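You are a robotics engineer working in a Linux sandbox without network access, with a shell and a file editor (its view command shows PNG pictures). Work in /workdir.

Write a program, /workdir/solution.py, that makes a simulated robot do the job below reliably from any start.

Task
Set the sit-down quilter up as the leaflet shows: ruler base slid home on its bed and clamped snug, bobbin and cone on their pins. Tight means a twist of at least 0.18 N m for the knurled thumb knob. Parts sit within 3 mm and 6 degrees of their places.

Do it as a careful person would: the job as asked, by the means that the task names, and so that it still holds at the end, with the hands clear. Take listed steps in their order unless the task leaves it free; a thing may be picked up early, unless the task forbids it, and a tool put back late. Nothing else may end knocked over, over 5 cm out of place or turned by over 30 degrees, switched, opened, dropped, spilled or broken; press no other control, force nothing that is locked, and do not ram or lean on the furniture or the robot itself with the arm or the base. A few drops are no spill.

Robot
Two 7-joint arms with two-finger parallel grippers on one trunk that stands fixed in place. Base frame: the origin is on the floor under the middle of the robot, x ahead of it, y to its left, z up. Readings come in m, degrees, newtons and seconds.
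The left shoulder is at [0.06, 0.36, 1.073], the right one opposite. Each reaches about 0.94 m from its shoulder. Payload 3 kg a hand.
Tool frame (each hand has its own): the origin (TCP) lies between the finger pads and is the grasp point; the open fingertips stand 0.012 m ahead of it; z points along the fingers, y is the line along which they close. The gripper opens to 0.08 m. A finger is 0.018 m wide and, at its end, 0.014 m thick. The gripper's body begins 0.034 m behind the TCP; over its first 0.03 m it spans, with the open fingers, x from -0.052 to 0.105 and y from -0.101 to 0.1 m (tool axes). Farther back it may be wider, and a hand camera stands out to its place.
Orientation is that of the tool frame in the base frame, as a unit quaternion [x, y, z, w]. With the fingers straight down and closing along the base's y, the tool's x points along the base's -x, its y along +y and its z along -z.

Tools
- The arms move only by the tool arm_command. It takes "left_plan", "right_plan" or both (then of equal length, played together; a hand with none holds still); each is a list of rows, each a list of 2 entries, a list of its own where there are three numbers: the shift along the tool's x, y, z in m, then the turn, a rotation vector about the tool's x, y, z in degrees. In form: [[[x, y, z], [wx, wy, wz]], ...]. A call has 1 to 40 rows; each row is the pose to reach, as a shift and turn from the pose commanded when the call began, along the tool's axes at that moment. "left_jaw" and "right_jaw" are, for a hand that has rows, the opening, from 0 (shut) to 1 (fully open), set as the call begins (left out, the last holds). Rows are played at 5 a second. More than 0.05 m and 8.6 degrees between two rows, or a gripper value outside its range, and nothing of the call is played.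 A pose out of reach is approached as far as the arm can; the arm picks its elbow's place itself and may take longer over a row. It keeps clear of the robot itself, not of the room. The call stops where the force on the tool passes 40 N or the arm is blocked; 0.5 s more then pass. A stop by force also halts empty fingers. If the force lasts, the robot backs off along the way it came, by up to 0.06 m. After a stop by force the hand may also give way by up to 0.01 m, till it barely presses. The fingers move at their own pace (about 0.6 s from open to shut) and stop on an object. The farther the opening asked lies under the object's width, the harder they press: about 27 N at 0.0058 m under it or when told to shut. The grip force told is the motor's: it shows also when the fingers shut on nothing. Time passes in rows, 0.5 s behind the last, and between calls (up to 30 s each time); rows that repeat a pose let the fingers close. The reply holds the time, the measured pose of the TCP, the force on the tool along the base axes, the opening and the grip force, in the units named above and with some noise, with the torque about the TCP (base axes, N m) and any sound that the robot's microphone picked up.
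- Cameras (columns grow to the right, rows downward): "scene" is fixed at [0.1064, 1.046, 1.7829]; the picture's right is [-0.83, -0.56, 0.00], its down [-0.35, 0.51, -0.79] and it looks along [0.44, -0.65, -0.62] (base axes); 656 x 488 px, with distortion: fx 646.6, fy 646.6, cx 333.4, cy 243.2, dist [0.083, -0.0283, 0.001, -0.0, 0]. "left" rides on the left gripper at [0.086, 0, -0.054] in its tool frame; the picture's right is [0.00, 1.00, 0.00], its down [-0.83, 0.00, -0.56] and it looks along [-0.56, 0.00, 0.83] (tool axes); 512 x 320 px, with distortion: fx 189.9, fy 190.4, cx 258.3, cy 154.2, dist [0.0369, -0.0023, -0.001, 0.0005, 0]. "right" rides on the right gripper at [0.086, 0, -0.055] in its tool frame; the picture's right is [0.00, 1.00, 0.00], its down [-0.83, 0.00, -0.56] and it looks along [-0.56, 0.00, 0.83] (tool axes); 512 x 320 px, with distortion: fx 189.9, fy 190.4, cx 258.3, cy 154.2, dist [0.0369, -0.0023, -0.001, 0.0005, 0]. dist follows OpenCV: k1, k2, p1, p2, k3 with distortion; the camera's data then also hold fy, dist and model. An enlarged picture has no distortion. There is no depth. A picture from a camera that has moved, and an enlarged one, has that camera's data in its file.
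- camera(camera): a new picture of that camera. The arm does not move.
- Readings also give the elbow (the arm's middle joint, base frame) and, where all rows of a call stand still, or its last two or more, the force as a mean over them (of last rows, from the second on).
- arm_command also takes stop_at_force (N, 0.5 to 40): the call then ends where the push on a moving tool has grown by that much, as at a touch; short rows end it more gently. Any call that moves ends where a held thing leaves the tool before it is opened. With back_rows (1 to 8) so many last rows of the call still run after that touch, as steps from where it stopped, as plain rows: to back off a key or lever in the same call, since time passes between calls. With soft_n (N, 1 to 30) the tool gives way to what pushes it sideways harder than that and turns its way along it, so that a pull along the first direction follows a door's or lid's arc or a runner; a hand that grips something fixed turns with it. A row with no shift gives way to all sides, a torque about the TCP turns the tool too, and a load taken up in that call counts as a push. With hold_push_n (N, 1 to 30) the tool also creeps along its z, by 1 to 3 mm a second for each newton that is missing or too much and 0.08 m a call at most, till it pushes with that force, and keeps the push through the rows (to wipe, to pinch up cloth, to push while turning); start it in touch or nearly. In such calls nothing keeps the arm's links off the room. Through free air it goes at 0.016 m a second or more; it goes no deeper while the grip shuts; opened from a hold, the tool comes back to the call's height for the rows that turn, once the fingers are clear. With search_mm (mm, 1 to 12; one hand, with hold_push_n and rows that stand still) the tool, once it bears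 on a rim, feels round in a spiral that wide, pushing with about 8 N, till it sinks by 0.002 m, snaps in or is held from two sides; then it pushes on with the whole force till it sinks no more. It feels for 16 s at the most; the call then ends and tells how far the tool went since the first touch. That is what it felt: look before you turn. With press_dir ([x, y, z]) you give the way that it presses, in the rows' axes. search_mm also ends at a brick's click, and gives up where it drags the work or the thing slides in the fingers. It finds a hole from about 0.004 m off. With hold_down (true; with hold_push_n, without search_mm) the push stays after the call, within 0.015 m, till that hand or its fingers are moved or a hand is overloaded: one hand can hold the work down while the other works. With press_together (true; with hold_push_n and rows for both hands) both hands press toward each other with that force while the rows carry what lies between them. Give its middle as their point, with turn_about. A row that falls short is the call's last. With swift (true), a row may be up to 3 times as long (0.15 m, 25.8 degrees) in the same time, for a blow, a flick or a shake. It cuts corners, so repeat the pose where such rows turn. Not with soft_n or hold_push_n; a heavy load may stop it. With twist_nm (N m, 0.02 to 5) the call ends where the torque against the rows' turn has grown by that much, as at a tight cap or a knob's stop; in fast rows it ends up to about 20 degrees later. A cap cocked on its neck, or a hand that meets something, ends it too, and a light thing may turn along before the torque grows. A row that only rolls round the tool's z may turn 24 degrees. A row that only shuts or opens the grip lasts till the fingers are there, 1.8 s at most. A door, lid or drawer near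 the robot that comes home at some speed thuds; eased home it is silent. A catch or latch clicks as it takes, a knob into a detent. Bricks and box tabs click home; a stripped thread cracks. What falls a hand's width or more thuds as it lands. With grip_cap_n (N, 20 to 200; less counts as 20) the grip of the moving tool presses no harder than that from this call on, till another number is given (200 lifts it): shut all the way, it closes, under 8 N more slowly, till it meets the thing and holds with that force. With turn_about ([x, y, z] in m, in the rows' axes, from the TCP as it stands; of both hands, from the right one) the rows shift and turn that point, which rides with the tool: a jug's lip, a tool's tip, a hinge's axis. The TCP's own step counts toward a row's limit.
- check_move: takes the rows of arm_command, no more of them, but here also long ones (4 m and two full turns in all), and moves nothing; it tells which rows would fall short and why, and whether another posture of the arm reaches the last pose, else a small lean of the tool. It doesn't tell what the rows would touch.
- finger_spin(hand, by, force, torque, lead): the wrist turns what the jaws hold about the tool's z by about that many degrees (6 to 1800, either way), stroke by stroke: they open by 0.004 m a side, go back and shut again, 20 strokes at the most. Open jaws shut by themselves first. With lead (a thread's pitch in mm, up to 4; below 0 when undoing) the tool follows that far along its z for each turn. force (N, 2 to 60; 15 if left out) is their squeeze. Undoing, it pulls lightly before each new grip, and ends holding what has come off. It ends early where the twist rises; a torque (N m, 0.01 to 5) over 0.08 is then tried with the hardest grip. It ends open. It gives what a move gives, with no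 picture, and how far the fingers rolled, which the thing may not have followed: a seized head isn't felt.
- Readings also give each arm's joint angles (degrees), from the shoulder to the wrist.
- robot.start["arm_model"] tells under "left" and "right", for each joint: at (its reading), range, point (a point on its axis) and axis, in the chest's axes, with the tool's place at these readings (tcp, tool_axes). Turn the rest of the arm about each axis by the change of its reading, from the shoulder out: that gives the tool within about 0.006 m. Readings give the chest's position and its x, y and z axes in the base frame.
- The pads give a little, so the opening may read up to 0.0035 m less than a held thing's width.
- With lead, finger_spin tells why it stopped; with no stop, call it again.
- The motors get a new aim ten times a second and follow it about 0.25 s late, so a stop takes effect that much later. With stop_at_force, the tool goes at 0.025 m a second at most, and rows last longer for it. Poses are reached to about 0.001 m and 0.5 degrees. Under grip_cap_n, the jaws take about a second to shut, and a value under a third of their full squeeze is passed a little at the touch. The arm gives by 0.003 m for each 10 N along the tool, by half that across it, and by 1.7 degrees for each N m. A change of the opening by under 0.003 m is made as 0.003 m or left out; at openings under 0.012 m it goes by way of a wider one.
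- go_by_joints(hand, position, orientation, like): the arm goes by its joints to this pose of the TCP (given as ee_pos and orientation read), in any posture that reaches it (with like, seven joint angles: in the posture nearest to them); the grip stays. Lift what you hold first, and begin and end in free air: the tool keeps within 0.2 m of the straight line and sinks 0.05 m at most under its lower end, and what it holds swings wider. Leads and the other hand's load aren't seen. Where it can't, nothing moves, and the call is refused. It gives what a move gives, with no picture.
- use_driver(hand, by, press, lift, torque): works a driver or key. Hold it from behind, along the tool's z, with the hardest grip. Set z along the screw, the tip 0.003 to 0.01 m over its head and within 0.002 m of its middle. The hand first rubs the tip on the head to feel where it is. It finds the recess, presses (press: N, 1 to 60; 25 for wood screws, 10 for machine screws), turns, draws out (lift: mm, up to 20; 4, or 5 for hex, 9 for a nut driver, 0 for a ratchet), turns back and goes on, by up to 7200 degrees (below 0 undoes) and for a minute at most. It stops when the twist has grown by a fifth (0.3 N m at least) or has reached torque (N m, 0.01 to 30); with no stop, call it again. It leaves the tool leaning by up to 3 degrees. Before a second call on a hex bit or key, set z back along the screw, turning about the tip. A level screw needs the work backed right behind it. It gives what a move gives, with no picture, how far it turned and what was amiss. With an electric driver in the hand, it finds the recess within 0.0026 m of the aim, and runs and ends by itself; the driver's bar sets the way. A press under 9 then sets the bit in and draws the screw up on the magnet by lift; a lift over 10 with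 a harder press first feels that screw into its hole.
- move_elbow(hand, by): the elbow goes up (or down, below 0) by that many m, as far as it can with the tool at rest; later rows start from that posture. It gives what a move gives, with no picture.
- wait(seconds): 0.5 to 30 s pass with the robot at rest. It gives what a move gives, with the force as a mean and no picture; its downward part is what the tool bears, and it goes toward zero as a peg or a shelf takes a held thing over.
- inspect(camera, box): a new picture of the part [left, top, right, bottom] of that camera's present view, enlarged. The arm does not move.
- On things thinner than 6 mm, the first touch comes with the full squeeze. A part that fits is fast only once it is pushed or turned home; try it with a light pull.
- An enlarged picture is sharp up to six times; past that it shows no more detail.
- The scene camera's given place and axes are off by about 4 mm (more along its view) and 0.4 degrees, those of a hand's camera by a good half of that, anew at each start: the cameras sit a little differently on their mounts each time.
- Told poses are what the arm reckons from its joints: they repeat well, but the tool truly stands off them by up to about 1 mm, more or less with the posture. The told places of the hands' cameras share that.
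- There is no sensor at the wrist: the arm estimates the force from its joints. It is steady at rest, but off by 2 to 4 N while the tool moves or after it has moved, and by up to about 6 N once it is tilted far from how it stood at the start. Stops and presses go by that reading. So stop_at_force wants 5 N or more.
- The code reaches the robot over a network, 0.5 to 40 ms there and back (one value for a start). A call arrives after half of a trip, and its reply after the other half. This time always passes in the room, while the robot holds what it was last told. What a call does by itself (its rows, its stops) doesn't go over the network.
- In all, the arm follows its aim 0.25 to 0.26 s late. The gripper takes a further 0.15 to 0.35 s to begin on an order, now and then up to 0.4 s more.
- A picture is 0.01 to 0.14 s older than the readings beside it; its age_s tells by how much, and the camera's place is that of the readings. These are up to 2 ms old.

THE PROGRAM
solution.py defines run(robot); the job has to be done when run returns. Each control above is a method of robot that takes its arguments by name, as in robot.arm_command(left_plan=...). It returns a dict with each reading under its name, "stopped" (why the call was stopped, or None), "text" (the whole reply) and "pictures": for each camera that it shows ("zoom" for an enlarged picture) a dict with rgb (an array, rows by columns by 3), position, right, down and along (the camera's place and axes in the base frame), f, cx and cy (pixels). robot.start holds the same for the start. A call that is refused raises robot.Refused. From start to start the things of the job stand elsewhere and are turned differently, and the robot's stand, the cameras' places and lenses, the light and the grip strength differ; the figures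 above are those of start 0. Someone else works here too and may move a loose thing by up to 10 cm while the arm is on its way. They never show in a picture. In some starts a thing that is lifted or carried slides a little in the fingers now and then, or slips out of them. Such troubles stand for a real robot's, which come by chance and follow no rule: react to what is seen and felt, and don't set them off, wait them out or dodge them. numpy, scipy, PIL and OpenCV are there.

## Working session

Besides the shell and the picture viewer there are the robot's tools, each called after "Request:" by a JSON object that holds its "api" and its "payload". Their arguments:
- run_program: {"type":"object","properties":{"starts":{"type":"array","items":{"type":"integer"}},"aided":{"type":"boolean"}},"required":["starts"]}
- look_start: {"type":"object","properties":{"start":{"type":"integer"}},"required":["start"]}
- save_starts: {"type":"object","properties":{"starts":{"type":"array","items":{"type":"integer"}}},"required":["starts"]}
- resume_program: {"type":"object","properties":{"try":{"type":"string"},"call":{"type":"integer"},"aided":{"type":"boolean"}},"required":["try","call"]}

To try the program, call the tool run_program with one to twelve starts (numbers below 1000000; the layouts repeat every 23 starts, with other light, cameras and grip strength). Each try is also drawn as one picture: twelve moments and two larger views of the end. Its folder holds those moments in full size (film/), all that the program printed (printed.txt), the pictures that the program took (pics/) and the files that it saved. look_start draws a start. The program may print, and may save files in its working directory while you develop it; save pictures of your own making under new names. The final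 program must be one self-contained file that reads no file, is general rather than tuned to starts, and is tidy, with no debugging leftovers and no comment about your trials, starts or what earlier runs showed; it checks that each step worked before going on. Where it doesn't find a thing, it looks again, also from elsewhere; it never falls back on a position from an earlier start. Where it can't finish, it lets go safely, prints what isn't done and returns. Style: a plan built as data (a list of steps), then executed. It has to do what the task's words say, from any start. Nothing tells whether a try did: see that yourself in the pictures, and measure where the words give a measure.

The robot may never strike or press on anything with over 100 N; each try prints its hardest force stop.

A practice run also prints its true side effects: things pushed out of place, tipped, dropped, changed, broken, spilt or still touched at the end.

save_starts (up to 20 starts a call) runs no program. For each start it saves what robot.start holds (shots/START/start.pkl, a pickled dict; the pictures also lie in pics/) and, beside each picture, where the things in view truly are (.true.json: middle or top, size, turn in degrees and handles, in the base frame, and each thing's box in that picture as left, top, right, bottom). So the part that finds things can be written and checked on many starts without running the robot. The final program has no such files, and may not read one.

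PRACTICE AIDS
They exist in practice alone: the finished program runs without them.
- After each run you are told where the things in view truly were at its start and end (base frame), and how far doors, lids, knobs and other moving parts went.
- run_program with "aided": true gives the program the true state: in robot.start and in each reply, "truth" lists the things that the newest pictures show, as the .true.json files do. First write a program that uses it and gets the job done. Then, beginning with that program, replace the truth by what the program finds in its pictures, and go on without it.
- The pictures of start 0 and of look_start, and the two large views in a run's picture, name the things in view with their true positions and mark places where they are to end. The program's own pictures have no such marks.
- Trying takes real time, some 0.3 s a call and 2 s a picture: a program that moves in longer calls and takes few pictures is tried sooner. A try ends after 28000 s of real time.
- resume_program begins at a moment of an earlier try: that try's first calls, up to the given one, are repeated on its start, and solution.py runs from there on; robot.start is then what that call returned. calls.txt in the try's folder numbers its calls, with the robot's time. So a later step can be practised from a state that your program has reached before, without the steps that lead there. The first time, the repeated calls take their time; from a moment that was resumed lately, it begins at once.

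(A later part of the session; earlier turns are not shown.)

```bash
cd /workdir/dev; cat j_clamp.py k_job.py
```

```text
# ---------------------------------------------------------------- the clamp

class Fitting:
    """How a part goes on to the stud.

    entry is its pose as it meets the stud's tip, in the base's axes. It is pushed on to the given depth,
    and is well on from the depth called enough. It may be twisted so far either way to ease it.
    """

    def __init__(self, entry, grips, depth, enough, twist):
        self.entry, self.grips, self.depth, self.enough, self.twist = entry, grips, depth, enough, twist


THREAD_START, THREAD_END, THREAD_PITCH = 0.018, 0.0254, 0.00125
FITTINGS = {
    JAW: Fitting(aimed((-JAW_THICK, 0.002, 0.025), -X, -Y),
                 [from_above(0.052, 0.002 - JAW_THICK, tilt, (0, y), -90, 10 * abs(y + 0.01) + tilt / 150)
                  for tilt in (-10, -20, -28) for y in (-0.01, 0, -0.02)], 0.039, 0.032, 0),
    WASHER: Fitting(aimed((0, 0, 0), -X, Z),
                    [from_above(0.0218, 0.0008, tilt, cost=tilt / 150) for tilt in (-10, -20, -28)], 0.0135, 0.011, 8),
    KNOB: Fitting(aimed((-KNOB_LENGTH, 0, 0), X, -Z),
                  [Grip(shift(0.004) @ across(0.028, 0.01, tilt, 0).pose, 0.028, cost)
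                   for tilt, cost in ((133, 0), (125, 0.1))], THREAD_START, 0.015, 18)}
JAW_DEPTH = 0.041
KNOB_ON_STUD = [Outline(KNOB.features[0].solids, None, keep=lambda points: points[:, 2] < KNOB_LENGTH - 0.008),
                Outline([WASHER.features[0].solids[0] + KNOB_LENGTH * Z], yellow, KNOB.blocks)]
SQUARING_GRIP = from_above(0.058, 0.0045 - JAW_THICK, -24, (0, 0.014), -90)
# Once the pads slip on the tight knob, at least this much of their twist (N m) lasts after a stroke has ended.
LASTING_TWIST, FELT_STROKES = 0.11, 6
WRIST_GIVE = 1.7  # degrees for each N m


def stroke(knob, grip, first, last, depth, gain=0.0):
    """Tool poses that turn the knob from one angle to another at a depth on the stud, going deeper by gain."""
    return [knob @ shift(z=depth + k * gain - THREAD_END) @ turn(Z, first + k * (last - first)) @ grip.pose
            for k in np.linspace(0, 1, int(abs(last - first) / 7) + 2)]


class ClampFitter(BaseFitter):
    """Puts jaw, washer and knob on the ruler base's stud and tightens the knob."""

    knob_depth = THREAD_START

    def on_stud(self, part, base, depth):
        return base @ shift(*STUD) @ shift(depth) @ FITTINGS[part].entry

    def stud_goal(self, part):
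        fitting, base = FITTINGS[part], self.on_bed(HOME)
        return Goal(self.on_stud(part, base, fitting.depth - 0.004), -(fitting.depth + 0.014) * base[:3, 0],
                    (BASE.name, "machine"), fitting.twist)

    def sight_rods(self, hand):
        return self.sight(hand, ROD_ENDS, self.poses[BASE], [STUD, GUIDE], BASE.name)

    def push_on(self, hand, pose, base):
        """Pushes the held part on to the stud; where it misses, looks again and tries a little higher and lower."""
        part, start = hand.part, hand.aim
        spin = frame((inv(self.stud_goal(part).pose) @ pose)[:3, :3])
        for height in (0.0004, 0.0018, -0.001, 0.003, -0.0022):
            def tool(depth, rise=0.0, twist=0.0):
                seat = self.on_stud(part, moved(base, (height + rise) * Z), depth) @ turn(Z, twist) @ spin
                return seat @ inv(hand.seat)

            depth = self.feel_along(hand, tool, FITTINGS[part])
            if depth >= FITTINGS[part].enough:
                hand.go(tool(depth - 0.0005, -0.0012))
                self.release(hand, self.on_stud(part, self.poses[BASE], depth))
                return self.confirm(hand, part, self.on_stud(part, base, depth))
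            hand.go(tool(-0.008), start, step=0.003)
            base = self.sight_rods(hand)
            self.check_hold(hand)
        raise Trouble(f"the {part.name} does not go on to the stud")

    def feel_along(self, hand, tool, fitting):
        """Advances step by step, easing the part where it catches; tells how deep it went freely.

        The loose base tips under a light push, so a catch shows only as a small, steady force.
        """
        def push_at(depth):
            stopped = hand.slide(tool(depth, rise), step=0.001, stop_at_force=8)
            if not hand.holding:
                raise Trouble(f"the {hand.part.name} has left the fingers")
            return np.inf if stopped else -hand.read("mean force") @ self.machine[:3, 0]

        hand.go(tool(-0.008), step=0.008)
        hand.settle(tool(-0.008))
        rise, catches, free_depth = 0.0, 0, 0.0
        unloaded = min(np.median([push_at(depth) for depth in (-0.005, -0.003, -0.001)]), 5)
        for depth in np.linspace(0.0015, fitting.depth, int(fitting.depth / 0.0022) + 2):
            push = push_at(depth) - unloaded
            print("   feel", round(depth * 1000, 1), round(push, 1), np.round(hand.read("mean force"), 1))  # dev
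            if push < 3.5:
                free_depth = depth
            elif depth >= fitting.enough + 0.002 or catches == 2 + int(depth / 0.009):
                return free_depth
            else:
                rise, catches = 0.0007, catches + 1
                hand.slide(*[tool(depth, rise, k * fitting.twist) for k in (-1, 1, 0)], degrees=5)
        return free_depth

    def reach_for_knob(self):
        """Brings up the hand that turns the knob farthest in one stroke.

        Gives the hand, its grip, that twist, and the pose in which it sees the knob end up.
        """
        base = self.poses[BASE]
        knob = self.on_stud(KNOB, base, THREAD_END)
        hands = sorted(self.hands, key=lambda hand: norm(hand.pose[:3, 3] - knob[:3, 3]))
        for hand, twist, grip in itertools.product(hands, (25, 18, 10), FITTINGS[KNOB].grips):
            goal = Goal(knob, -0.008 * base[:3, 0], (BASE.name,), twist)
            paths = sorted(self.put_paths(KNOB, grip, [goal]), key=lambda option: apart(hand.pose, option[1][1])[1])
            for _, path in paths:
                if hand.posture_for(path[-1:] + path)[0] > 0.15:
                    self.stand_by(hand.other)
                    hand.travel(path[-1:] + path, grip.opening)
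                    expected = self.on_stud(KNOB, base, self.knob_depth)
                    seen = self.sight(hand, KNOB_ON_STUD, expected, [-0.002 * Z, (-0.016, 0, 0.03)],
                                      KNOB.name, WASHER.name, BASE.name)
                    miss = seen[:3, 3] - expected[:3, 3] - 0.0003 * base[:3, 1]
                    return hand, grip, twist, moved(path[1] @ inv(grip.pose), miss)
        raise Trouble("no hand can turn the knob")

    def turn_knob(self, hand, grip, twist, knob, idle=False):
        """Makes one stroke and goes back; gives the twist against it, as the wrist's torque and its give show it."""
        opening, axis = grip.width + 0.008, knob[:3, 2]
        forth = stroke(knob, grip, -twist, twist, self.knob_depth, 0.0006)
        hand.aim = moved(hand.aim, 0.3 * (hand.pose[:3, 3] - hand.aim[:3, 3]))
        hand.send(forth[:1] * 5 + forth, opening if idle else 0)
        give = hand.pose[:3, :3] @ rotation_to(hand.pose, forth[-1]) @ axis
        felt = (give / WRIST_GIVE - hand.read("wrist_torque") @ axis) / 2
        gripped = abs(hand.gap - grip.width) < 0.004
        print("   stroke", int(idle), round(self.knob_depth * 1000, 1), round(felt, 2), round(give, 2), hand.read("force"), hand.read("grasp_force"))  # dev
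        if gripped:
            self.knob_depth = min(self.knob_depth + THREAD_PITCH * twist / 180, THREAD_END)
        hand.send([hand.aim] * 5 + stroke(knob, grip, twist, -twist, self.knob_depth), opening)
        if not (gripped or idle):
            raise Trouble("the knob is not between the fingers")
        return felt

    def tighten(self):
        """Screws the knob down, then goes on until it holds against the hardest grip."""
        hand, grip, twist, knob = hold = self.reach_for_knob()
        start, felt = hand.aim, []
        hand.go(*stroke(knob, grip, 0, -twist, self.knob_depth), step=0.008, stop_at_force=15)
        while self.knob_depth < THREAD_END:
            self.turn_knob(*hold)
        idle = np.mean([self.turn_knob(*hold, idle=True) for _ in range(FELT_STROKES)])
        tight = False
        while not tight and len(felt) < 3 * FELT_STROKES:
            felt.append(self.turn_knob(*hold) - idle)
            tight = len(felt) >= FELT_STROKES and np.mean(felt[-FELT_STROKES:]) > LASTING_TWIST
        print("  TWIST", np.round(felt, 2), round(np.mean(felt[-FELT_STROKES:]), 2), round(idle, 2))  # dev
        hand.go(knob @ grip.pose, start, step=0.012)
        if not tight:
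            raise Trouble("the knob does not come tight")
        self.confirm(hand, KNOB, knob)
        for part, depth in ((JAW, JAW_DEPTH), (WASHER, THREAD_END + WASHER_THICK), (KNOB, THREAD_END)):
            self.note(part, self.on_stud(part, self.poses[BASE], depth))

    def jaw_lean(self):
        """Looks at the clamp from the front and tells by how many degrees the jaw leans."""
        upright = self.on_stud(JAW, self.poses[BASE], JAW_DEPTH)
        point = JAW.centre(upright)
        eyes = [point + self.machine[:3, :3] @ (-0.17, y, z) for z in (0.02, 0.05, 0.08) for y in (0, 0.05, -0.05)]
        hiders = [block.at(self.poses[part]) for part in (BASE, KNOB) for block in part.blocks[:2]]
        for hand in sorted(self.hands, key=lambda hand: norm(hand.pose[:3, 3] - point)):
            self.stand_by(hand.other)
            if self.face(hand, point, eyes):
                view, seen = hand.look(point, 0.055), upright
                for _ in range(2):
                    seen, share = fit(JAW.features, seen, [view], level(0.004, 0.003, 3, 8), 0.005, hiders)
                print("  jaw", round(share, 2), (seen[:3, 3] - upright[:3, 3]) * 1000, rotation_to(upright, seen))  # dev
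                if share > 0.5:
                    return rotation_to(upright, seen)[2]
        raise Trouble("the clamp jaw is not seen on its rods")

    def roll_jaw(self, lean):
        """Takes the leaning jaw by its edges and rolls it upright about the stud."""
        upright, hole = self.on_stud(JAW, self.poses[BASE], JAW_DEPTH), shift(*JAW_HOLES[0][:2])
        leaning, rolled = (upright @ hole @ turn(Z, angle) @ inv(hole) for angle in (lean, -0.15 * lean))
        at, end = leaning @ SQUARING_GRIP.pose, rolled @ SQUARING_GRIP.pose
        path = [at @ shift(z=-0.05), at, end]
        hand = max(self.hands, key=lambda hand: hand.posture_for(path)[0] - norm(hand.pose[:3, 3] - at[:3, 3]))
        self.stand_by(hand.other)
        hand.travel(path, SQUARING_GRIP.opening)
        seen = self.sight(hand, JAW.features, leaning, [(-0.026, 0, 0.001), (0.026, 0, 0.001)], JAW.name)
        miss = seen[:3, 3] - leaning[:3, 3]
        if not hand.slide(moved(at, miss), step=0.008, stop_at_force=8):
            hand.fingers(0)
            hand.slide(moved(end, miss), degrees=1, rest=4)
            hand.fingers(SQUARING_GRIP.opening)
        hand.go(hand.aim @ shift(z=-0.05), step=0.012)

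    def square_jaw(self):
        """Where the turning knob has rolled the jaw on its rods, sets it straight and makes sure of the knob again."""
        lean = self.jaw_lean()
        for tolerance in (2.5, 3.5):
            if abs(lean) > tolerance:
                self.roll_jaw(lean)
                self.tighten()
                lean = self.jaw_lean()
        if abs(lean) > 6:
            raise Trouble("the clamp jaw leans")


# ---------------------------------------------------------------- the job

# For each pin: the seat under it, its length and its outlines.
PIN_OF = {BOBBIN: (BOBBIN_SEAT, BOBBIN_PIN_LENGTH, BOBBIN_PIN), CONE: (CONE_SEAT, CONE_PIN_LENGTH, CONE_PIN)}
# Where parts may wait (the machine's frame), and how they are set down there.
BESIDE_MACHINE = grid((-0.2, -0.02, 0.02), (-0.55, -0.45, 0.02), (0, 0, 1))
BEFORE_MACHINE = grid((-0.22, -0.12, 0.02), (-0.2, 0.02, 0.02), (0, 0, 1))
BEYOND_BED = grid((-0.17, -0.11, 0.03), (0.16, 0.33, 0.04), (0, 0, 1))
PARKED = {CONE: UPRIGHT, BOBBIN: UPRIGHT, WASHER: UPRIGHT,
          KNOB: [turn(Z, yaw) @ KNOB_LYING for yaw in (0, -35, 35, -70, 70)],
          JAW: [on_plane(0, 0, JAW_THICK, yaw) for yaw in (-90, -130, -50, 90)]}
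STOOD_UP = [turn(Z, yaw) @ JAW_STANDING for yaw in (0, -30, 180, -150, -60, -120)]
WORK_SPACE = Block((-0.4, -0.3, 0.04), (0.15, 0.45, 0.3))


class Job(ClampFitter):
    """The steps of the leaflet, and the moving of parts that stand in their way."""

    def use(self, part):
        """The grips and the goal with which a part is fitted."""
        if part in FITTINGS:
            return FITTINGS[part].grips, [self.stud_goal(part)]
        seat, length, _ = PIN_OF[part]
        return CARRY_GRIPS[part], [Goal(self.machine @ shift(*seat), (length + 0.015) * Z, ("pins",))]

    def fitting_cost(self, part, pose):
        """What it takes to fit a part from a pose once the base is on; infinite if it would be in the way there."""
        if self.poses[BASE][2, 2] < 0 and WORK_SPACE.distance(apply(self.on_machine(pose), part.corners)).min() < 0:
            return np.inf
        poses, things = dict(self.poses), dict(self.room.things)
        self.note(BASE, self.on_bed(HOME))
        self.note(part, pose)
        move = self.plan(part, *self.use(part))
        self.poses, self.room.things = poses, things
        return move.cost if move else np.inf

    def free_spots(self, part):
        """The part's own spot and others on the table, well apart from each other, the clearest and nearest first."""
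        pose = self.poses[part]
        points = apply(self.machine, np.vstack([BESIDE_MACHINE, BEFORE_MACHINE, BEYOND_BED]))
        if self.poses[BASE][2, 2] < 0:
            points = points[:-len(BEYOND_BED)]
        room = self.room.clearance(points[:, None] + 0.01 * Z, part.radius, (part.name, "table"))
        costs = 8 * np.maximum(0.06 - room, 0) + 0.5 * norm(points - pose[:3, 3], axis=1)
        spots = [vec(*part.centre(pose)[:2], underside(part, pose))] * (len(PARKED[part]) > 1)
        for index in np.argsort(costs):
            if room[index] > 0.015 and all(norm(points[index] - spot) > 0.05 for spot in spots):
                spots.append(points[index])
        return spots

    def parking_goals(self, part):
        """Poses at the spot from where a part, first moved there, is fitted most easily."""
        face_down = part is JAW and self.poses[JAW][2, 2] < -0.5
        choices = []
        for spot in self.free_spots(part):
            poses = [frame(self.machine[:3, :3], spot) @ rest for rest in (STOOD_UP if face_down else PARKED[part])]
            goals = [Goal(pose, cost=self.fitting_cost(part, pose)) for pose in poses
                     if self.room.clearance(apply(pose, part.corners), 0, (part.name,), spot[2] + 0.001) > 0.004]
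            goals = [goal for goal in goals if goal.cost < np.inf]
            move = self.plan(part, CARRY_GRIPS[part], goals) if goals else None
            if move:
                choices.append((move.cost, goals))
                print("park", part.name, np.round(apply(inv(self.machine), spot), 2), round(move.cost, 2))  # dev
            if len(choices) == 3 or move and move.cost < 2:
                break
        return min(choices, key=lambda choice: choice[0], default=(0, []))[1]

    def make_handy(self, part):
        """Moves a part, if need be, to a spot from where it can be fitted; tells whether it lies at one."""
        self.locate(part)
        self.drag_out(part)
        if self.fitting_cost(part, self.poses[part]) < np.inf:
            return True
        return self.relocate(part, CARRY_GRIPS[part], self.parking_goals(part))

    def clear_the_way(self):
        """Moves the tall parts out of the work space, and others from where the base would shut them in."""
        for part in (CONE, KNOB, BOBBIN, JAW, WASHER):
            if not self.make_handy(part) and part in (CONE, KNOB):
                raise Trouble(f"the {part.name} cannot be moved out of the way")

    def mount(self, part):
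        """Looks at the stud or pin with the empty hand, then brings the part and puts it on."""
        self.locate(part)
        for _ in range(4):
            move = self.plan(part, *self.use(part)) or self.make_handy(part) and self.plan(part, *self.use(part))
            if not move:
                raise Trouble(f"no hand can bring the {part.name} to its place")
            hand, pose = move.hand, move.put[1] @ inv(move.grip.pose)
            self.stand_by(hand.other)
            hand.travel(move.put, move.grip.opening, move.postures[-1])
            holder = self.sight_rods(hand) if part in FITTINGS else self.sight_pin(hand, part)
            if self.bring(part, move):
                return (self.push_on if part in FITTINGS else self.lower_on)(hand, pose, holder)
        raise Trouble(f"the {part.name} could not be gripped")

    def sight_pin(self, hand, part):
        seat, length, outlines = PIN_OF[part]
        return self.sight(hand, outlines, self.machine, [seat, seat + length * Z], "pins")

    def lower_on(self, hand, pose, machine):
        """Lowers the held part over its pin; where it lands on the pin's tip, feels for the bore."""
        part, start = hand.part, hand.aim
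        seat, length, _ = PIN_OF[part]
        for _ in range(3):
            place = frame(pose[:3, :3], apply(machine, seat))
            goal = place @ inv(hand.seat)
            hand.go(moved(goal, (length + 0.004) * Z), step=0.008)
            hand.settle(hand.aim)
            hand.slide(moved(goal, -0.0006 * Z), step=0.002, stop_at_force=8)
            if hand.holding and hand.pose[2, 3] > goal[2, 3] + 0.004:
                hand.send([hand.aim] * 10, hold_push_n=8, search_mm=5, press_dir=(-hand.aim[2, :3]).tolist())
            print("   lowered", (hand.load[:3, 3] - place[:3, 3]) * 1000)  # dev
            if not hand.holding or hand.pose[2, 3] < goal[2, 3] + 0.004:
                self.release(hand, pose)
                return self.confirm(hand, part, place)
            hand.go(moved(hand.aim, (start[2, 3] - hand.aim[2, 3]) * Z), start, step=0.008)
            machine = self.sight_pin(hand, part)
            self.check_hold(hand)
        raise Trouble(f"the {part.name} does not go on to its pin")

    def stand_clear(self):
        for hand in self.hands:
            self.stand_by(hand)


PLAN = [
    ("find the machine and its parts", Job.take_stock),
    ("clear the way", Job.clear_the_way),
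    ("put the ruler base on the bed", Job.put_base_on),
    ("slide the ruler base home", Job.push_home),
    ("put the clamp jaw on its rods", Job.mount, JAW),
    ("put the washer on the stud", Job.mount, WASHER),
    ("put the knob on the stud", Job.mount, KNOB),
    ("tighten the knob", Job.tighten),
    ("set the clamp jaw straight", Job.square_jaw),
    ("see that the ruler base is still home", Job.keep_home),
    ("put the bobbin on its pin", Job.mount, BOBBIN),
    ("put the cone on its pin", Job.mount, CONE),
    ("take the hands clear", Job.stand_clear),
]
TRIES = 4


def attempt(job, action, *arguments):
    """Carries out an action; gives what went wrong, or None."""
    try:
        action(job, *arguments)
    except Trouble as trouble:
        print("TROUBLE", trouble)  # dev
        return trouble
    return None


def run(robot):
    job = Job(robot)
    for number, (name, *step) in enumerate(PLAN):
        print("STEP", name); save(job, f"step{number}")  # dev
        for _ in range(TRIES):
            trouble = attempt(job, *step)
            if not trouble:
                break
            attempt(job, Job.recover)
        else:
            attempt(job, Job.stand_clear)
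            print(f"Stopped: {trouble}. Not done: {'; '.join(name for name, *_ in PLAN[number:])}.")
            return
    print("The quilter is set up.")
```

```bash
cd /workdir/dev; cat h_handle.py i_base.py
```

```text
# ---------------------------------------------------------------- taking and setting down

class Grip:
    """Where the tool stands in a part's frame, how wide the part is there and how little the grip is liked."""

    def __init__(self, pose, width, cost=0.0):
        self.pose, self.width, self.cost = pose, width, cost
        self.opening = max(width + 0.011, 0.03)


def from_above(width, tips, tilt, at=(0, 0), yaw=0, cost=0.0):
    """A grip whose fingertips go down to the given height; a positive tilt raises the camera."""
    tool = turn(Z, yaw) @ DOWN @ turn(Y, tilt)
    anchor = apply(tool, (-0.006 * np.sin(np.radians(2 * tilt)), 0, 0.012))
    lowest = apply(tool, [(x, 0, 0.012) for x in (-0.009, 0.009)])[:, 2].min()
    return Grip(moved(tool, (at[0] - anchor[0], at[1] - anchor[1], tips - lowest)), width, cost + abs(tilt) / 200)


def across(width, height, tilt, short=0.003, cost=0.0):
    """A grip on a turned part at a height of its axis, with the TCP short of the axis."""
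    return Grip(shift(z=height) @ DOWN @ turn(Y, tilt) @ shift(z=-short), width, cost)


class Goal:
    """A pose for a part.

    lead is the way back from it to where its approach begins, near names the things that it is fitted to,
    and twist is how far it must be possible to turn it there about its axis.
    """

    def __init__(self, pose, lead=0.015 * Z, near=(), twist=0, cost=0.0):
        self.pose, self.lead, self.near, self.twist, self.cost = pose, lead, near, twist, cost

    def path(self, pose, grip):
        at = pose @ grip.pose
        twisted = [pose @ turn(Z, k * self.twist) @ grip.pose for k in (-1, 1, 0) if self.twist]
        return [moved(at, self.lead), at, *twisted, at @ shift(z=-0.04)]


TILTS = (0, 15, -15, 30, -28, 45, -45, 60)
CARRY_GRIPS = {
    BOBBIN: [from_above(0.025, 0.0012, tilt) for tilt in TILTS + (66,)],
    WASHER: [from_above(0.0218, 0.0008, tilt) for tilt in TILTS[:5]],
    KNOB: [from_above(0.015, KNOB_HEAD + 0.008, tilt) for tilt in TILTS] + [
        across(0.015, 0.037, 70, 0.002), across(0.028, 0.01, 90), across(0.028, 0.01, -90)],
    CONE: [from_above(0.0216, 0.0885, tilt) for tilt in TILTS] + [
        across(0.041, 0.06, tilt, cost=0.5) for tilt in (65, 90, -65, -90)],
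    JAW: [from_above(0.052, 0.0012 - JAW_THICK, tilt, (0, y), yaw, abs(y) * 5)
          for tilt in TILTS[:6] for yaw in (90, -90) for y in (0, -0.02, 0.02)]}
CARRY_GRIPS[JAW] += [Grip(side @ from_above(0.052, 0.001 - JAW_THICK, tilt, (0, 0.018), 90).pose, 0.052, 0.3)
                     for side in (np.eye(4), JAW_FLIP) for tilt in (45, 52)]
Move = collections.namedtuple("Move", "cost hand grip postures pick put")


def spins(part, pose):
    """The poses in which a part looks the same."""
    if not part.turned:
        return [pose]
    return [pose @ twin @ turn(Z, yaw) for twin in UPRIGHT + part.twins for yaw in range(0, 360, 15)]


class Handler(Bench):
    """Picks parts up, keeps track of how they sit in the fingers, and sets them down."""

    def roomy(self, paths, cost, *surroundings):
        """Those of the paths that leave the hand room, as (cost, path)."""
        rooms = self.room.hand_room([path[1] for path in paths], *surroundings)
        kept = np.flatnonzero(rooms > 0.003)
        if len(kept):
            rooms[kept] = self.room.hand_room([along(paths[i]) for i in kept], *surroundings).min(1)
        return [(cost + max(1 - room / 0.014, 0), path) for path, room in zip(paths, rooms) if room > 0.003]

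    def pick_paths(self, part, grip):
        """Ways in, along the fingers or from straight above, each with the lift that follows."""
        found, floor = [], underside(part, self.poses[part])
        for upright in (0, 1):
            paths = []
            for pose in spins(part, self.poses[part]):
                at = pose @ grip.pose
                back = Z if upright else -at[:3, 2]
                paths.append([moved(at, 0.07 * back), at, moved(at, 0.016 * Z)])
            found += self.roomy(paths, 0.15 * upright, grip.opening, (part.name,), floor, ("risers",))
        return found

    def put_paths(self, part, grip, goals):
        found = []
        for goal in goals:
            paths = [goal.path(pose, grip) for pose in spins(part, goal.pose)]
            floor = underside(part, goal.pose) if goal.lead[2] > 0.01 else TABLE
            found += self.roomy(paths, goal.cost, grip.width + 0.012, (part.name,), floor, goal.near)
        return found

    def plan(self, part, grips, goals, hands=None):
        """The cheapest move that brings a part to one of the goals, or None."""
        queue, tolls, moves, tries = [], {}, [], 0
        for grip in grips:
            picks = self.pick_paths(part, grip)
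            puts = self.put_paths(part, grip, goals) if picks else []
            for (pick_cost, pick), (put_cost, put), hand in itertools.product(picks, puts, hands or self.hands):
                turning = np.arccos(np.clip((np.sum(pick[1][:3, :3] * put[1][:3, :3]) - 1) / 2, -1, 1))
                reach = sum(abs(path[1][1, 3] - hand.kin.shoulder[1, 3]) for path in (pick, put))
                cost = grip.cost + pick_cost + put_cost + turning / 5 + reach / 4
                queue.append((cost, len(queue), 0, hand, grip, pick, put))
        heapq.heapify(queue)
        while queue and tries < (6 if moves else 16):
            cost, number, checked, hand, grip, pick, put = heapq.heappop(queue)
            if moves and cost + 0.7 * apart(pick[1], put[1])[0] + 0.15 > moves[0].cost:
                break
            if checked < 2:
                path = (pick, put)[checked]
                if (hand, id(path)) not in tolls:
                    tolls[hand, id(path)] = 1 - hand.posture_for(path)[0]
                if tolls[hand, id(path)] < 0.8:
                    heapq.heappush(queue, (cost + tolls[hand, id(path)], number, checked + 1, hand, grip, pick, put))
                continue
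            tries += 1
            load = apply(inv(grip.pose), part.corners)
            for toll, way in self.room.ways(pick[-1], put[0], grip.width, load, (part.name,)):
                postures = hand.postures_along(way[1:], put, pick)
                if postures is not None:
                    moves = sorted(moves + [Move(cost + toll, hand, grip, postures, pick, put)], key=lambda m: m.cost)
                    break
        if moves: print("plan", part.name, moves[0].hand.side, round(moves[0].cost, 2), tries, np.round([moves[0].pick[1][:3, 2], moves[0].put[1][:3, 2]], 2).tolist())  # dev
        return moves[0] if moves else None

    def close_in(self, hand, part, grip, lead):
        """Approaches a part while watching it; tells whether it still lies where it was seen."""
        views = []
        for share_of_way in (1, 0.45):
            pose = self.poses[part]
            if views:
                hand.go(moved(pose @ grip.pose, share_of_way * lead), step=0.02)
            views.append(hand.look(part.centre(pose), 1.3 * part.radius + 0.012))
            pose, share = fit(part.features, pose, views, level(0.006, 0.001, 4), 0.006, self.hiders(part.name))
            certainty = evidence(part.features, pose, views[-1:], 0.0015, self.hiders(part.name))
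            print("  close", part.name, round(share, 2), round(certainty, 2), pose[:3, 3] - self.poses[part][:3, 3])  # dev
            if share < (0.35 if certainty > 0.35 else 0.55):
                return False
            upright = part.turned and abs(pose[2, 2]) > 0.9
            self.note(part, frame(self.poses[part][:3, :3], pose[:3, 3]) if upright else pose)
        return True

    def look_again(self, hand, part):
        self.forget(part)
        if not self.search(part, [hand.look(part.centre(self.poses[part]), part.radius + 0.11)], hand):
            self.find(part)

    def bring(self, part, move):
        """Picks a part up and carries it to where its approach begins; if it is gone, finds it again and says no."""
        _, hand, grip, postures, pick, put = move
        self.note(part, pick[1] @ inv(grip.pose))
        self.stand_by(hand.other)
        hand.travel(pick, grip.opening, postures[0])
        if self.close_in(hand, part, grip, pick[0][:3, 3] - pick[1][:3, 3]) and self.grasp(hand, part, grip):
            hand.go(moved(hand.aim, pick[2][:3, 3] - pick[1][:3, 3]), step=0.008)
            self.check_hold(hand)
            hand.carry(put)
            self.check_hold(hand)
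            return True
        hand.go(pick[0], opening=grip.opening)
        self.look_again(hand, part)
        return False

    def relocate(self, part, grips, goals, hands=None):
        """Sets a part down at one of the goals; tells whether a hand could."""
        for _ in range(4):
            move = self.plan(part, grips, goals, hands)
            if not move:
                return False
            if self.bring(part, move):
                self.put_down(move.hand, move.put[1] @ inv(move.grip.pose))
                return True
        raise Trouble(f"the {part.name} could not be gripped")

    def within_grasp(self, part):
        """Whether a hand can easily pick the part up where it lies."""
        return any(hand.posture_for(path)[0] > 0.25 + cost / 4 for grip in CARRY_GRIPS[part]
                   for cost, path in self.pick_paths(part, grip) for hand in self.hands)

    def presses(self, part):
        """The best ways to set the shut fingers' tips on top of a part, as (hand, tool pose)."""
        pose, found = self.poses[part], []
        top = shift(*part.centre(pose)[:2], max(block.at(pose).top for block in part.blocks))
        for roll in (0, -7, 7):
            tools = [top @ turn(Z, yaw) @ turn(X, roll) @ from_above(0, 0, tilt, (0, 0.009 * np.sign(roll))).pose
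                     for tilt in (0, 25, 40, 48, 54, 58) for yaw in range(0, 360, 4)]
            for tool, room in zip(tools, self.room.hand_room(tools, 0, (part.name,))):
                for hand in self.hands if room > 0.002 else ():
                    rating = min(room / 0.012, hand.posture_for([tool])[0])
                    found += [(rating - abs(roll) / 35, hand, tool)] * bool(rating > 0.15)
        return [press[1:] for press in sorted(found, key=lambda press: -press[0])[:40]]

    def drag_path(self, part):
        """A hand and a path to draw a part along to where it can be picked up, or None."""
        pose, presses = self.poses[part], self.presses(part)
        for length, heading in itertools.product((0.04, 0.08, 0.12, 0.16, 0.2), range(0, 360, 15)):
            way = length * (self.machine @ turn(Z, heading))[:3, 0]
            track = part.centre(pose) + np.linspace(0, 1, 20)[:, None, None] * way
            room = self.room.clearance(track, part.radius, (part.name, "table"), track[0, 0, 2])
            if room.min() < min(room[0] - 0.001, 0.004) or track[-1, 0, 0] < self.room.table_front + 0.04:
                continue
            options = []
            for hand, at in presses:
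                for back in (-at[:3, 2], unit(way) + 0.3 * Z):
                    path = [moved(at, 0.06 * back), moved(at, 0.005 * Z), at, moved(at, way), moved(at, way - 0.04 * at[:3, 2])]
                    room = self.room.hand_room(along(along(path)), 0, (part.name,)).min()
                    if room > 0.002 and len(options) < 8:
                        options.append((min(room / 0.012, hand.posture_for(path)[0]), hand, path))
            best = max(options, key=lambda option: option[0], default=[0])
            self.note(part, moved(pose, way))
            helps = best[0] > 0.15 and self.within_grasp(part)
            self.note(part, pose)
            if helps:
                print("drag", part.name, best[1].side, round(best[0], 2), np.round(way, 2), np.round(best[2][1][:3, 1:3].T, 2).tolist())  # dev
                return best[1:]
        return None

    def drag_out(self, part):
        """Draws a part out of a spot where no hand can close on it."""
        for _ in range(6):
            found = not self.within_grasp(part) and self.drag_path(part)
            if not found:
                return
            hand, path = found
            start, _, at, end, _ = path
            grip = Grip(inv(self.poses[part]) @ at, 0)
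            self.stand_by(hand.other)
            hand.travel(path, 0)
            if self.close_in(hand, part, grip, start[:3, 3] - at[:3, 3]):
                at_part = self.poses[part] @ grip.pose
                hand.slide(moved(at_part, 0.002 * Z), step=0.008, stop_at_force=8)
                hand.slide(moved(at_part, -0.008 * Z), step=0.001, stop_at_force=7)
                pressed = moved(hand.aim, -0.0025 * Z)
                hand.slide(pressed, moved(pressed, end[:3, 3] - at[:3, 3]), step=0.005, stop_at_force=20)
                self.note(part, moved(self.poses[part], (hand.aim[:3, 3] - at_part[:3, 3]) * (1, 1, 0)))
                hand.go(moved(hand.aim, 0.008 * Z), step=0.005)
                start = hand.aim @ shift(z=-0.035)
            hand.go(start, opening=0.03)
            self.look_again(hand, part)

    def grasp(self, hand, part, grip):
        goal = self.poses[part] @ grip.pose
        if hand.slide(goal, step=0.008, stop_at_force=12):
            return False
        hand.settle(goal)
        hand.fingers(0)
        if not -0.004 < hand.gap - grip.width < 0.0015:
            hand.fingers(grip.opening)
            return False
        seat = inv(hand.pose) @ self.poses[part]
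        hand.part, hand.width, hand.trail = part, hand.gap, []
        hand.seat = moved(seat, Y * (inv(grip.pose)[1, 3] - seat[1, 3]))
        self.forget(part)
        return True

    def check_hold(self, hand):
        """Looks at how the part sits between the fingers and takes note of any slip."""
        part, pose = hand.part, hand.load
        if not hand.holding:
            raise Trouble(f"the {part.name} has left the fingers")
        if part is BASE:
            return
        view = hand.look(part.centre(pose), 1.3 * part.radius + 0.008)
        features, tool = part.features + part.marks, hand.pose
        kept, share = fit(features, pose, [view], vec(0.0002, 0.0002, 0.0002, 0.2, 0.2, 0.2), 0.001, about=tool)
        slid, slid_share = fit(features, pose, [view], vec(0.002, 0.0003, 0.002, 0.5, 4, 0.5), 0.005, about=tool)
        print("  hold", part.name, *[f"{s:.2f} {np.round((apply(inv(tool), part.centre(p)) - part.centre(hand.seat)) * 1000, 1)} {np.round(rotation_to(hand.seat, inv(tool) @ p) @ hand.seat[:3, :3].T, 1)}" for s, p in ((share, kept), (slid_share, slid))])  # dev
        hand.seat = inv(tool) @ (slid if slid_share > share + 0.15 else kept)

    def sight(self, hand, features, pose, points, *skip):
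        """The pose of something as the hand, in its present posture, sees it from both sides and past what it holds."""
        start, views, points = hand.aim, [], apply(pose, points)
        hiders = self.hiders(*skip)
        for side in (-1, 1):
            for aside, back in ((0.05, 0.015), (0.035, 0.03), (0.03, 0.06), (0.03, 0.09), (0.015, 0.01), (0.02, 0.12), (0, 0)):
                station = start @ shift(0, side * aside, -back)
                load = [block.at(station @ hand.seat) for block in hand.part.blocks] if hand.part else []
                eye = apply(station, hand.mount[:3, 3])
                if not any(block.hides(eye, points).any() for block in load + hiders) and hand.just_ahead([station], 0.15, 0.015):
                    hand.go(station, step=0.02)
                    views.append(hand.look(points.mean(0), 0.022 + norm(points[0] - points[-1]) / 2))
                    views[-1].hiders += load
                    hand.go(start, step=0.02)
                    break
        seen, share = pinpoint(features, pose, views, hiders)
        print("  sight", len(views), round(share, 2), np.round((apply(seen @ inv(pose), points[0]) - points[0]) * 1000, 1), np.round(rotation_to(pose, seen), 2))  # dev
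        return seen if share > 0.45 else pose

    def release(self, hand, pose):
        """Lets go of the held part at a pose and draws the hand back."""
        hand.fingers(hand.width + 0.012)
        self.note(hand.part, pose)
        hand.part = None
        hand.go(hand.aim @ shift(z=-0.04), step=0.012)

    def put_down(self, hand, pose):
        """Lowers the held part on to its support and lets it go."""
        goal = pose @ inv(hand.seat)
        hand.go(moved(goal, 0.007 * Z), step=0.012)
        hand.slide(moved(goal, -0.001 * Z), step=0.002, stop_at_force=15 if hand.part is BASE else 8)
        self.release(hand, pose)

    def confirm(self, hand, part, pose):
        """Checks that a part which was let go is seen at a pose, from where the hand stands or from the front."""
        point, hiders = part.centre(pose), self.hiders(part.name)
        eyes = [point + self.machine[:3, :3] @ (-0.13, y, z) for z in (0.1, 0.16) for y in (0, 0.06, -0.06)]
        for again in (False, True):
            if not again or self.face(hand, point, eyes):
                view = hand.look(point, 1.3 * part.radius + 0.012)
                seen, share = fit(part.features, pose, [view], level(0.002, 0.001, 4, 4), 0.005, hiders)
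                certainty = evidence(part.features, seen, [view], 0.0015, hiders)
                print("  confirm", part.name, round(share, 2), round(certainty, 2), np.round((part.centre(seen) - point) * 1000, 1), np.round(rotation_to(pose, seen), 1))  # dev
                if min(share, certainty) > 0.3 and norm(part.centre(seen) - point) < 0.006:
                    return
        self.forget(part)
        raise Trouble(f"the {part.name} is not seen in its place")

    def recover(self):
        """Empties the hands after a mishap: what they still hold goes back the way it came."""
        for hand in self.hands:
            if hand.holding:
                hand.hop_along(hand.trail[::-1])
                self.put_down(hand, self.poses[hand.part])
            elif hand.part:
                self.poses[hand.part] = shift(*hand.part.centre(hand.load)[:2], TABLE) @ hand.part.stances[0][0]
                hand.part = None
            back = hand.aim @ shift(z=-0.04)
            here, there = self.room.hand_room([hand.aim, back], hand.gap)
            if here < min(there, 0.01):
                hand.slide(back, step=0.01, stop_at_force=15)


# ---------------------------------------------------------------- the ruler base

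ROD_GRIPS = [Grip(aimed((0.005, -0.0476, STUD[2]), Z, side * X), 0.027) for side in (-1, 1)]
EDGE_GRIP = Grip(shift(-0.059, -0.028, PLATE / 2) @ turn(Z, 10) @ aimed((0, 0, 0), X, -Y), PLATE)
# How far off the bed's end the base is: before it goes on, where the hand lets go of it, and at home.
OFF_BED, HALF_ON, HOME = 0.155, 0.01, -0.0346


class BaseFitter(Handler):
    """Turns the ruler base over and slides it on to the bed."""

    def on_bed(self, y, x=0.0, z=0.0):
        return self.machine @ shift(x, y, BED_TOP + z)

    def edge_path(self, base):
        at = base @ EDGE_GRIP.pose
        return [at @ shift(z=-0.05), at, moved(at, 0.05 * Z)]

    def flip_postures(self, base):
        """Postures that lift the base and roll it over while it hangs, so that its weight cannot twist it."""
        path = self.edge_path(base)
        start, end = (self.on_bed(y, 0, 0.003) @ EDGE_GRIP.pose for y in (OFF_BED, HALF_ON))
        hanging = self.machine @ on_plane(-0.08, 0.24, 0.22, 70) @ aimed((0, 0, 0), X, Y) @ turn(X, 72)
        halfway = self.machine @ on_plane(-0.08, 0.19, BED_TOP + 0.006, 45) @ frame(EDGE_GRIP.pose[:3, :3])
        stations = [path[-1], hanging, hanging @ turn(Z, 90), hanging @ turn(Z, 180), halfway, start]
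        way = [pose for a, b in zip(stations, stations[1:]) for pose in between(a, b, 0.05, 18)]
        return self.left.postures_along(way, [start, end], path)

    def bring_to_edge(self):
        """Lays the upturned base over the table's edge, where its plate can be gripped."""
        places = [self.machine @ on_plane(self.table_front - 0.021, y, PLATE, yaw) @ turn(X, 180)
                  @ shift(*-EDGE_GRIP.pose[:2, 3]) for y in (0.22, 0.25, 0.28) for yaw in (55, 50, 60, 45, 70)]
        if any(np.less(apart(place, self.poses[BASE]), (0.008, 6)).all() for place in places):
            return
        for place in places:
            room = self.room.clearance(apply(place, BASE.corners), 0, (BASE.name, "table"))
            if room > 0.01 and self.flip_postures(place) is not None:
                if self.relocate(BASE, ROD_GRIPS, [Goal(place)], [self.left]):
                    self.left.go(moved(self.left.aim, 0.11 * Z))
                    return self.look_again(self.left, BASE)
        raise Trouble("the ruler base cannot be brought to the table's edge")

    def turn_over(self):
        """Takes the base by its edge and brings it, right side up, before the bed's free end."""
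        hand, path = self.left, self.edge_path(self.poses[BASE])
        postures = self.flip_postures(self.poses[BASE])
        if postures is None:
            raise Trouble("the left arm cannot turn the ruler base over")
        hand.travel(path, EDGE_GRIP.opening, postures[0])
        if not self.grasp(hand, BASE, EDGE_GRIP):
            hand.go(path[0])
            self.forget(BASE)
            raise Trouble("the ruler base's edge could not be gripped")
        hand.go(path[2], step=0.008)
        hand.hop_along(postures[2:])
        self.check_hold(hand)

    def sight_plate(self, base, freedom):
        """Looks down on the bed and gives the base's pose. While the bed is bare, renews the machine's pose too."""
        hand, middle = self.right, apply(self.machine, (0, 0, BED_TOP))
        eyes = apply(self.machine, [(-0.13, -0.06, 0.4), (-0.17, -0.1, 0.4), (-0.2, -0.14, 0.38), (-0.2, -0.06, 0.3)])
        if not self.face(hand, middle, eyes):
            raise Trouble("the right hand cannot look at the bed")
        views = [hand.look(apply(base, BASE.middle), 0.14), hand.look(middle, 0.07)]
        hiders = [block.at(self.left.pose) for block in self.left.finger_blocks() + [CAMERA]] + self.hiders(BASE.name)
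        bare = self.left.holding
        machine, share = fit([NEEDLE_PLATE if bare else NEEDLE_TOP], self.machine, views, level(0.004), 0.006)
        seen, base_share = fit([PLATE_TOP], base, views, freedom, 0.008, hiders, shift(*apply(base, EDGE_GRIP.pose[:3, 3])))
        print("  needle", round(share, 2), self.on_machine(machine)[:3, 3] * 1000)  # dev
        print("  plate", round(base_share, 2), apply(inv(base), seen[:3, 3]) * 1000, rotation_to(base, seen), (inv(machine) @ seen)[:3, 3] * 1000)  # dev
        if min(share, base_share) < 0.4:
            raise Trouble("the ruler base is not seen at the bed")
        if bare:
            self.place_machine(machine)
        return self.machine @ inv(machine) @ seen

    def slide_on(self):
        """Slides the held base along the bed until it rests there."""
        hand = self.left
        for x, z in ((0.0005, 0.0012), (0.0015, 0.002), (0.0015, 0), (-0.0005, 0.003)):
            seen = self.sight_plate(hand.load, level(0.006, 0.0005, 4, 0.3))
            if not np.less(apart(seen, hand.load), (0.0015, 0.8)).all():
                hand.seat = inv(hand.pose) @ seen
            fingertip = apply(inv(hand.seat), 0.012 * Z)
            end = HALF_ON if fingertip[0] < -BED_HALF - 0.0035 else 0.012 - fingertip[1]
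            print("  fingertip", fingertip, end)  # dev
            start, *way = (pose @ inv(hand.seat) for pose in (
                self.on_bed(OFF_BED, x, z + 0.002), self.on_bed(0.128, x, z + 0.002), self.on_bed(0.118, x, z),
                self.on_bed(end, x, z), self.on_bed(end)))
            hand.go(start, step=0.01)
            hand.settle(start)
            if not hand.slide(*way, step=0.005, stop_at_force=12) or self.on_machine(hand.load)[1, 3] < HALF_ON + 0.035:
                return self.let_go_of_plate()
            hand.go(moved(hand.aim, (start[1, 3] - hand.aim[1, 3]) * Y), start, step=0.008)
        raise Trouble("the ruler base does not go on to the bed")

    def let_go_of_plate(self):
        hand, pose = self.left, self.left.load
        hand.fingers(0.024)
        hand.part = None
        self.note(BASE, pose)
        hand.go(moved(hand.aim, self.machine[:3, :3] @ (-0.05, 0.005, 0)), step=0.012)

    def put_base_on(self):
        self.locate(BASE)
        self.bring_to_edge()
        self.turn_over()
        self.slide_on()
        self.stand_by(self.right)

    def push_home(self):
        """Pushes the base along the bed by its shut end until its slot meets the needle plate."""
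        def pusher(y, z=0.0):
            return self.on_bed(y + SHUT_END + 0.009, 0, z) @ turn(Y, -tilt) @ aimed((0, 0, 0.005), -Z, Y)

        hand, begin = self.left, self.on_machine(self.poses[BASE])[1, 3] + 0.015
        for tilt in (0, 20, 35, 50):
            path = [pusher(begin, 0.04), pusher(begin), pusher(HOME), pusher(HOME + 0.01), pusher(HOME + 0.01, 0.05)]
            if hand.posture_for(path)[0] > 0.5:
                break
        self.stand_by(self.right)
        hand.travel(path, 0)
        hand.go(path[1])
        hand.slide(pusher(HOME + 0.004), step=0.005, stop_at_force=12)
        hand.slide(pusher(HOME - 0.004), step=0.001, stop_at_force=7)
        reached = max(self.on_machine(hand.pose)[1, 3] - SHUT_END - 0.009, HOME)
        hand.go(pusher(reached + 0.01), pusher(reached + 0.01, 0.05))
        self.note(BASE, self.on_bed(reached))
        if not self.is_home():
            raise Trouble("the ruler base is not home")

    def is_home(self):
        self.stand_by(self.left)
        self.note(BASE, self.sight_plate(self.poses[BASE], level(0.004, 0, 1)))
        x, y, _ = apply(inv(self.on_bed(HOME)), self.poses[BASE][:3, 3])
        return abs(x) < 0.0025 and y < 0.0015

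    def keep_home(self):
        """Pushes the base home again if the work on its clamp has shifted it."""
        if not self.is_home():
            self.push_home()
```

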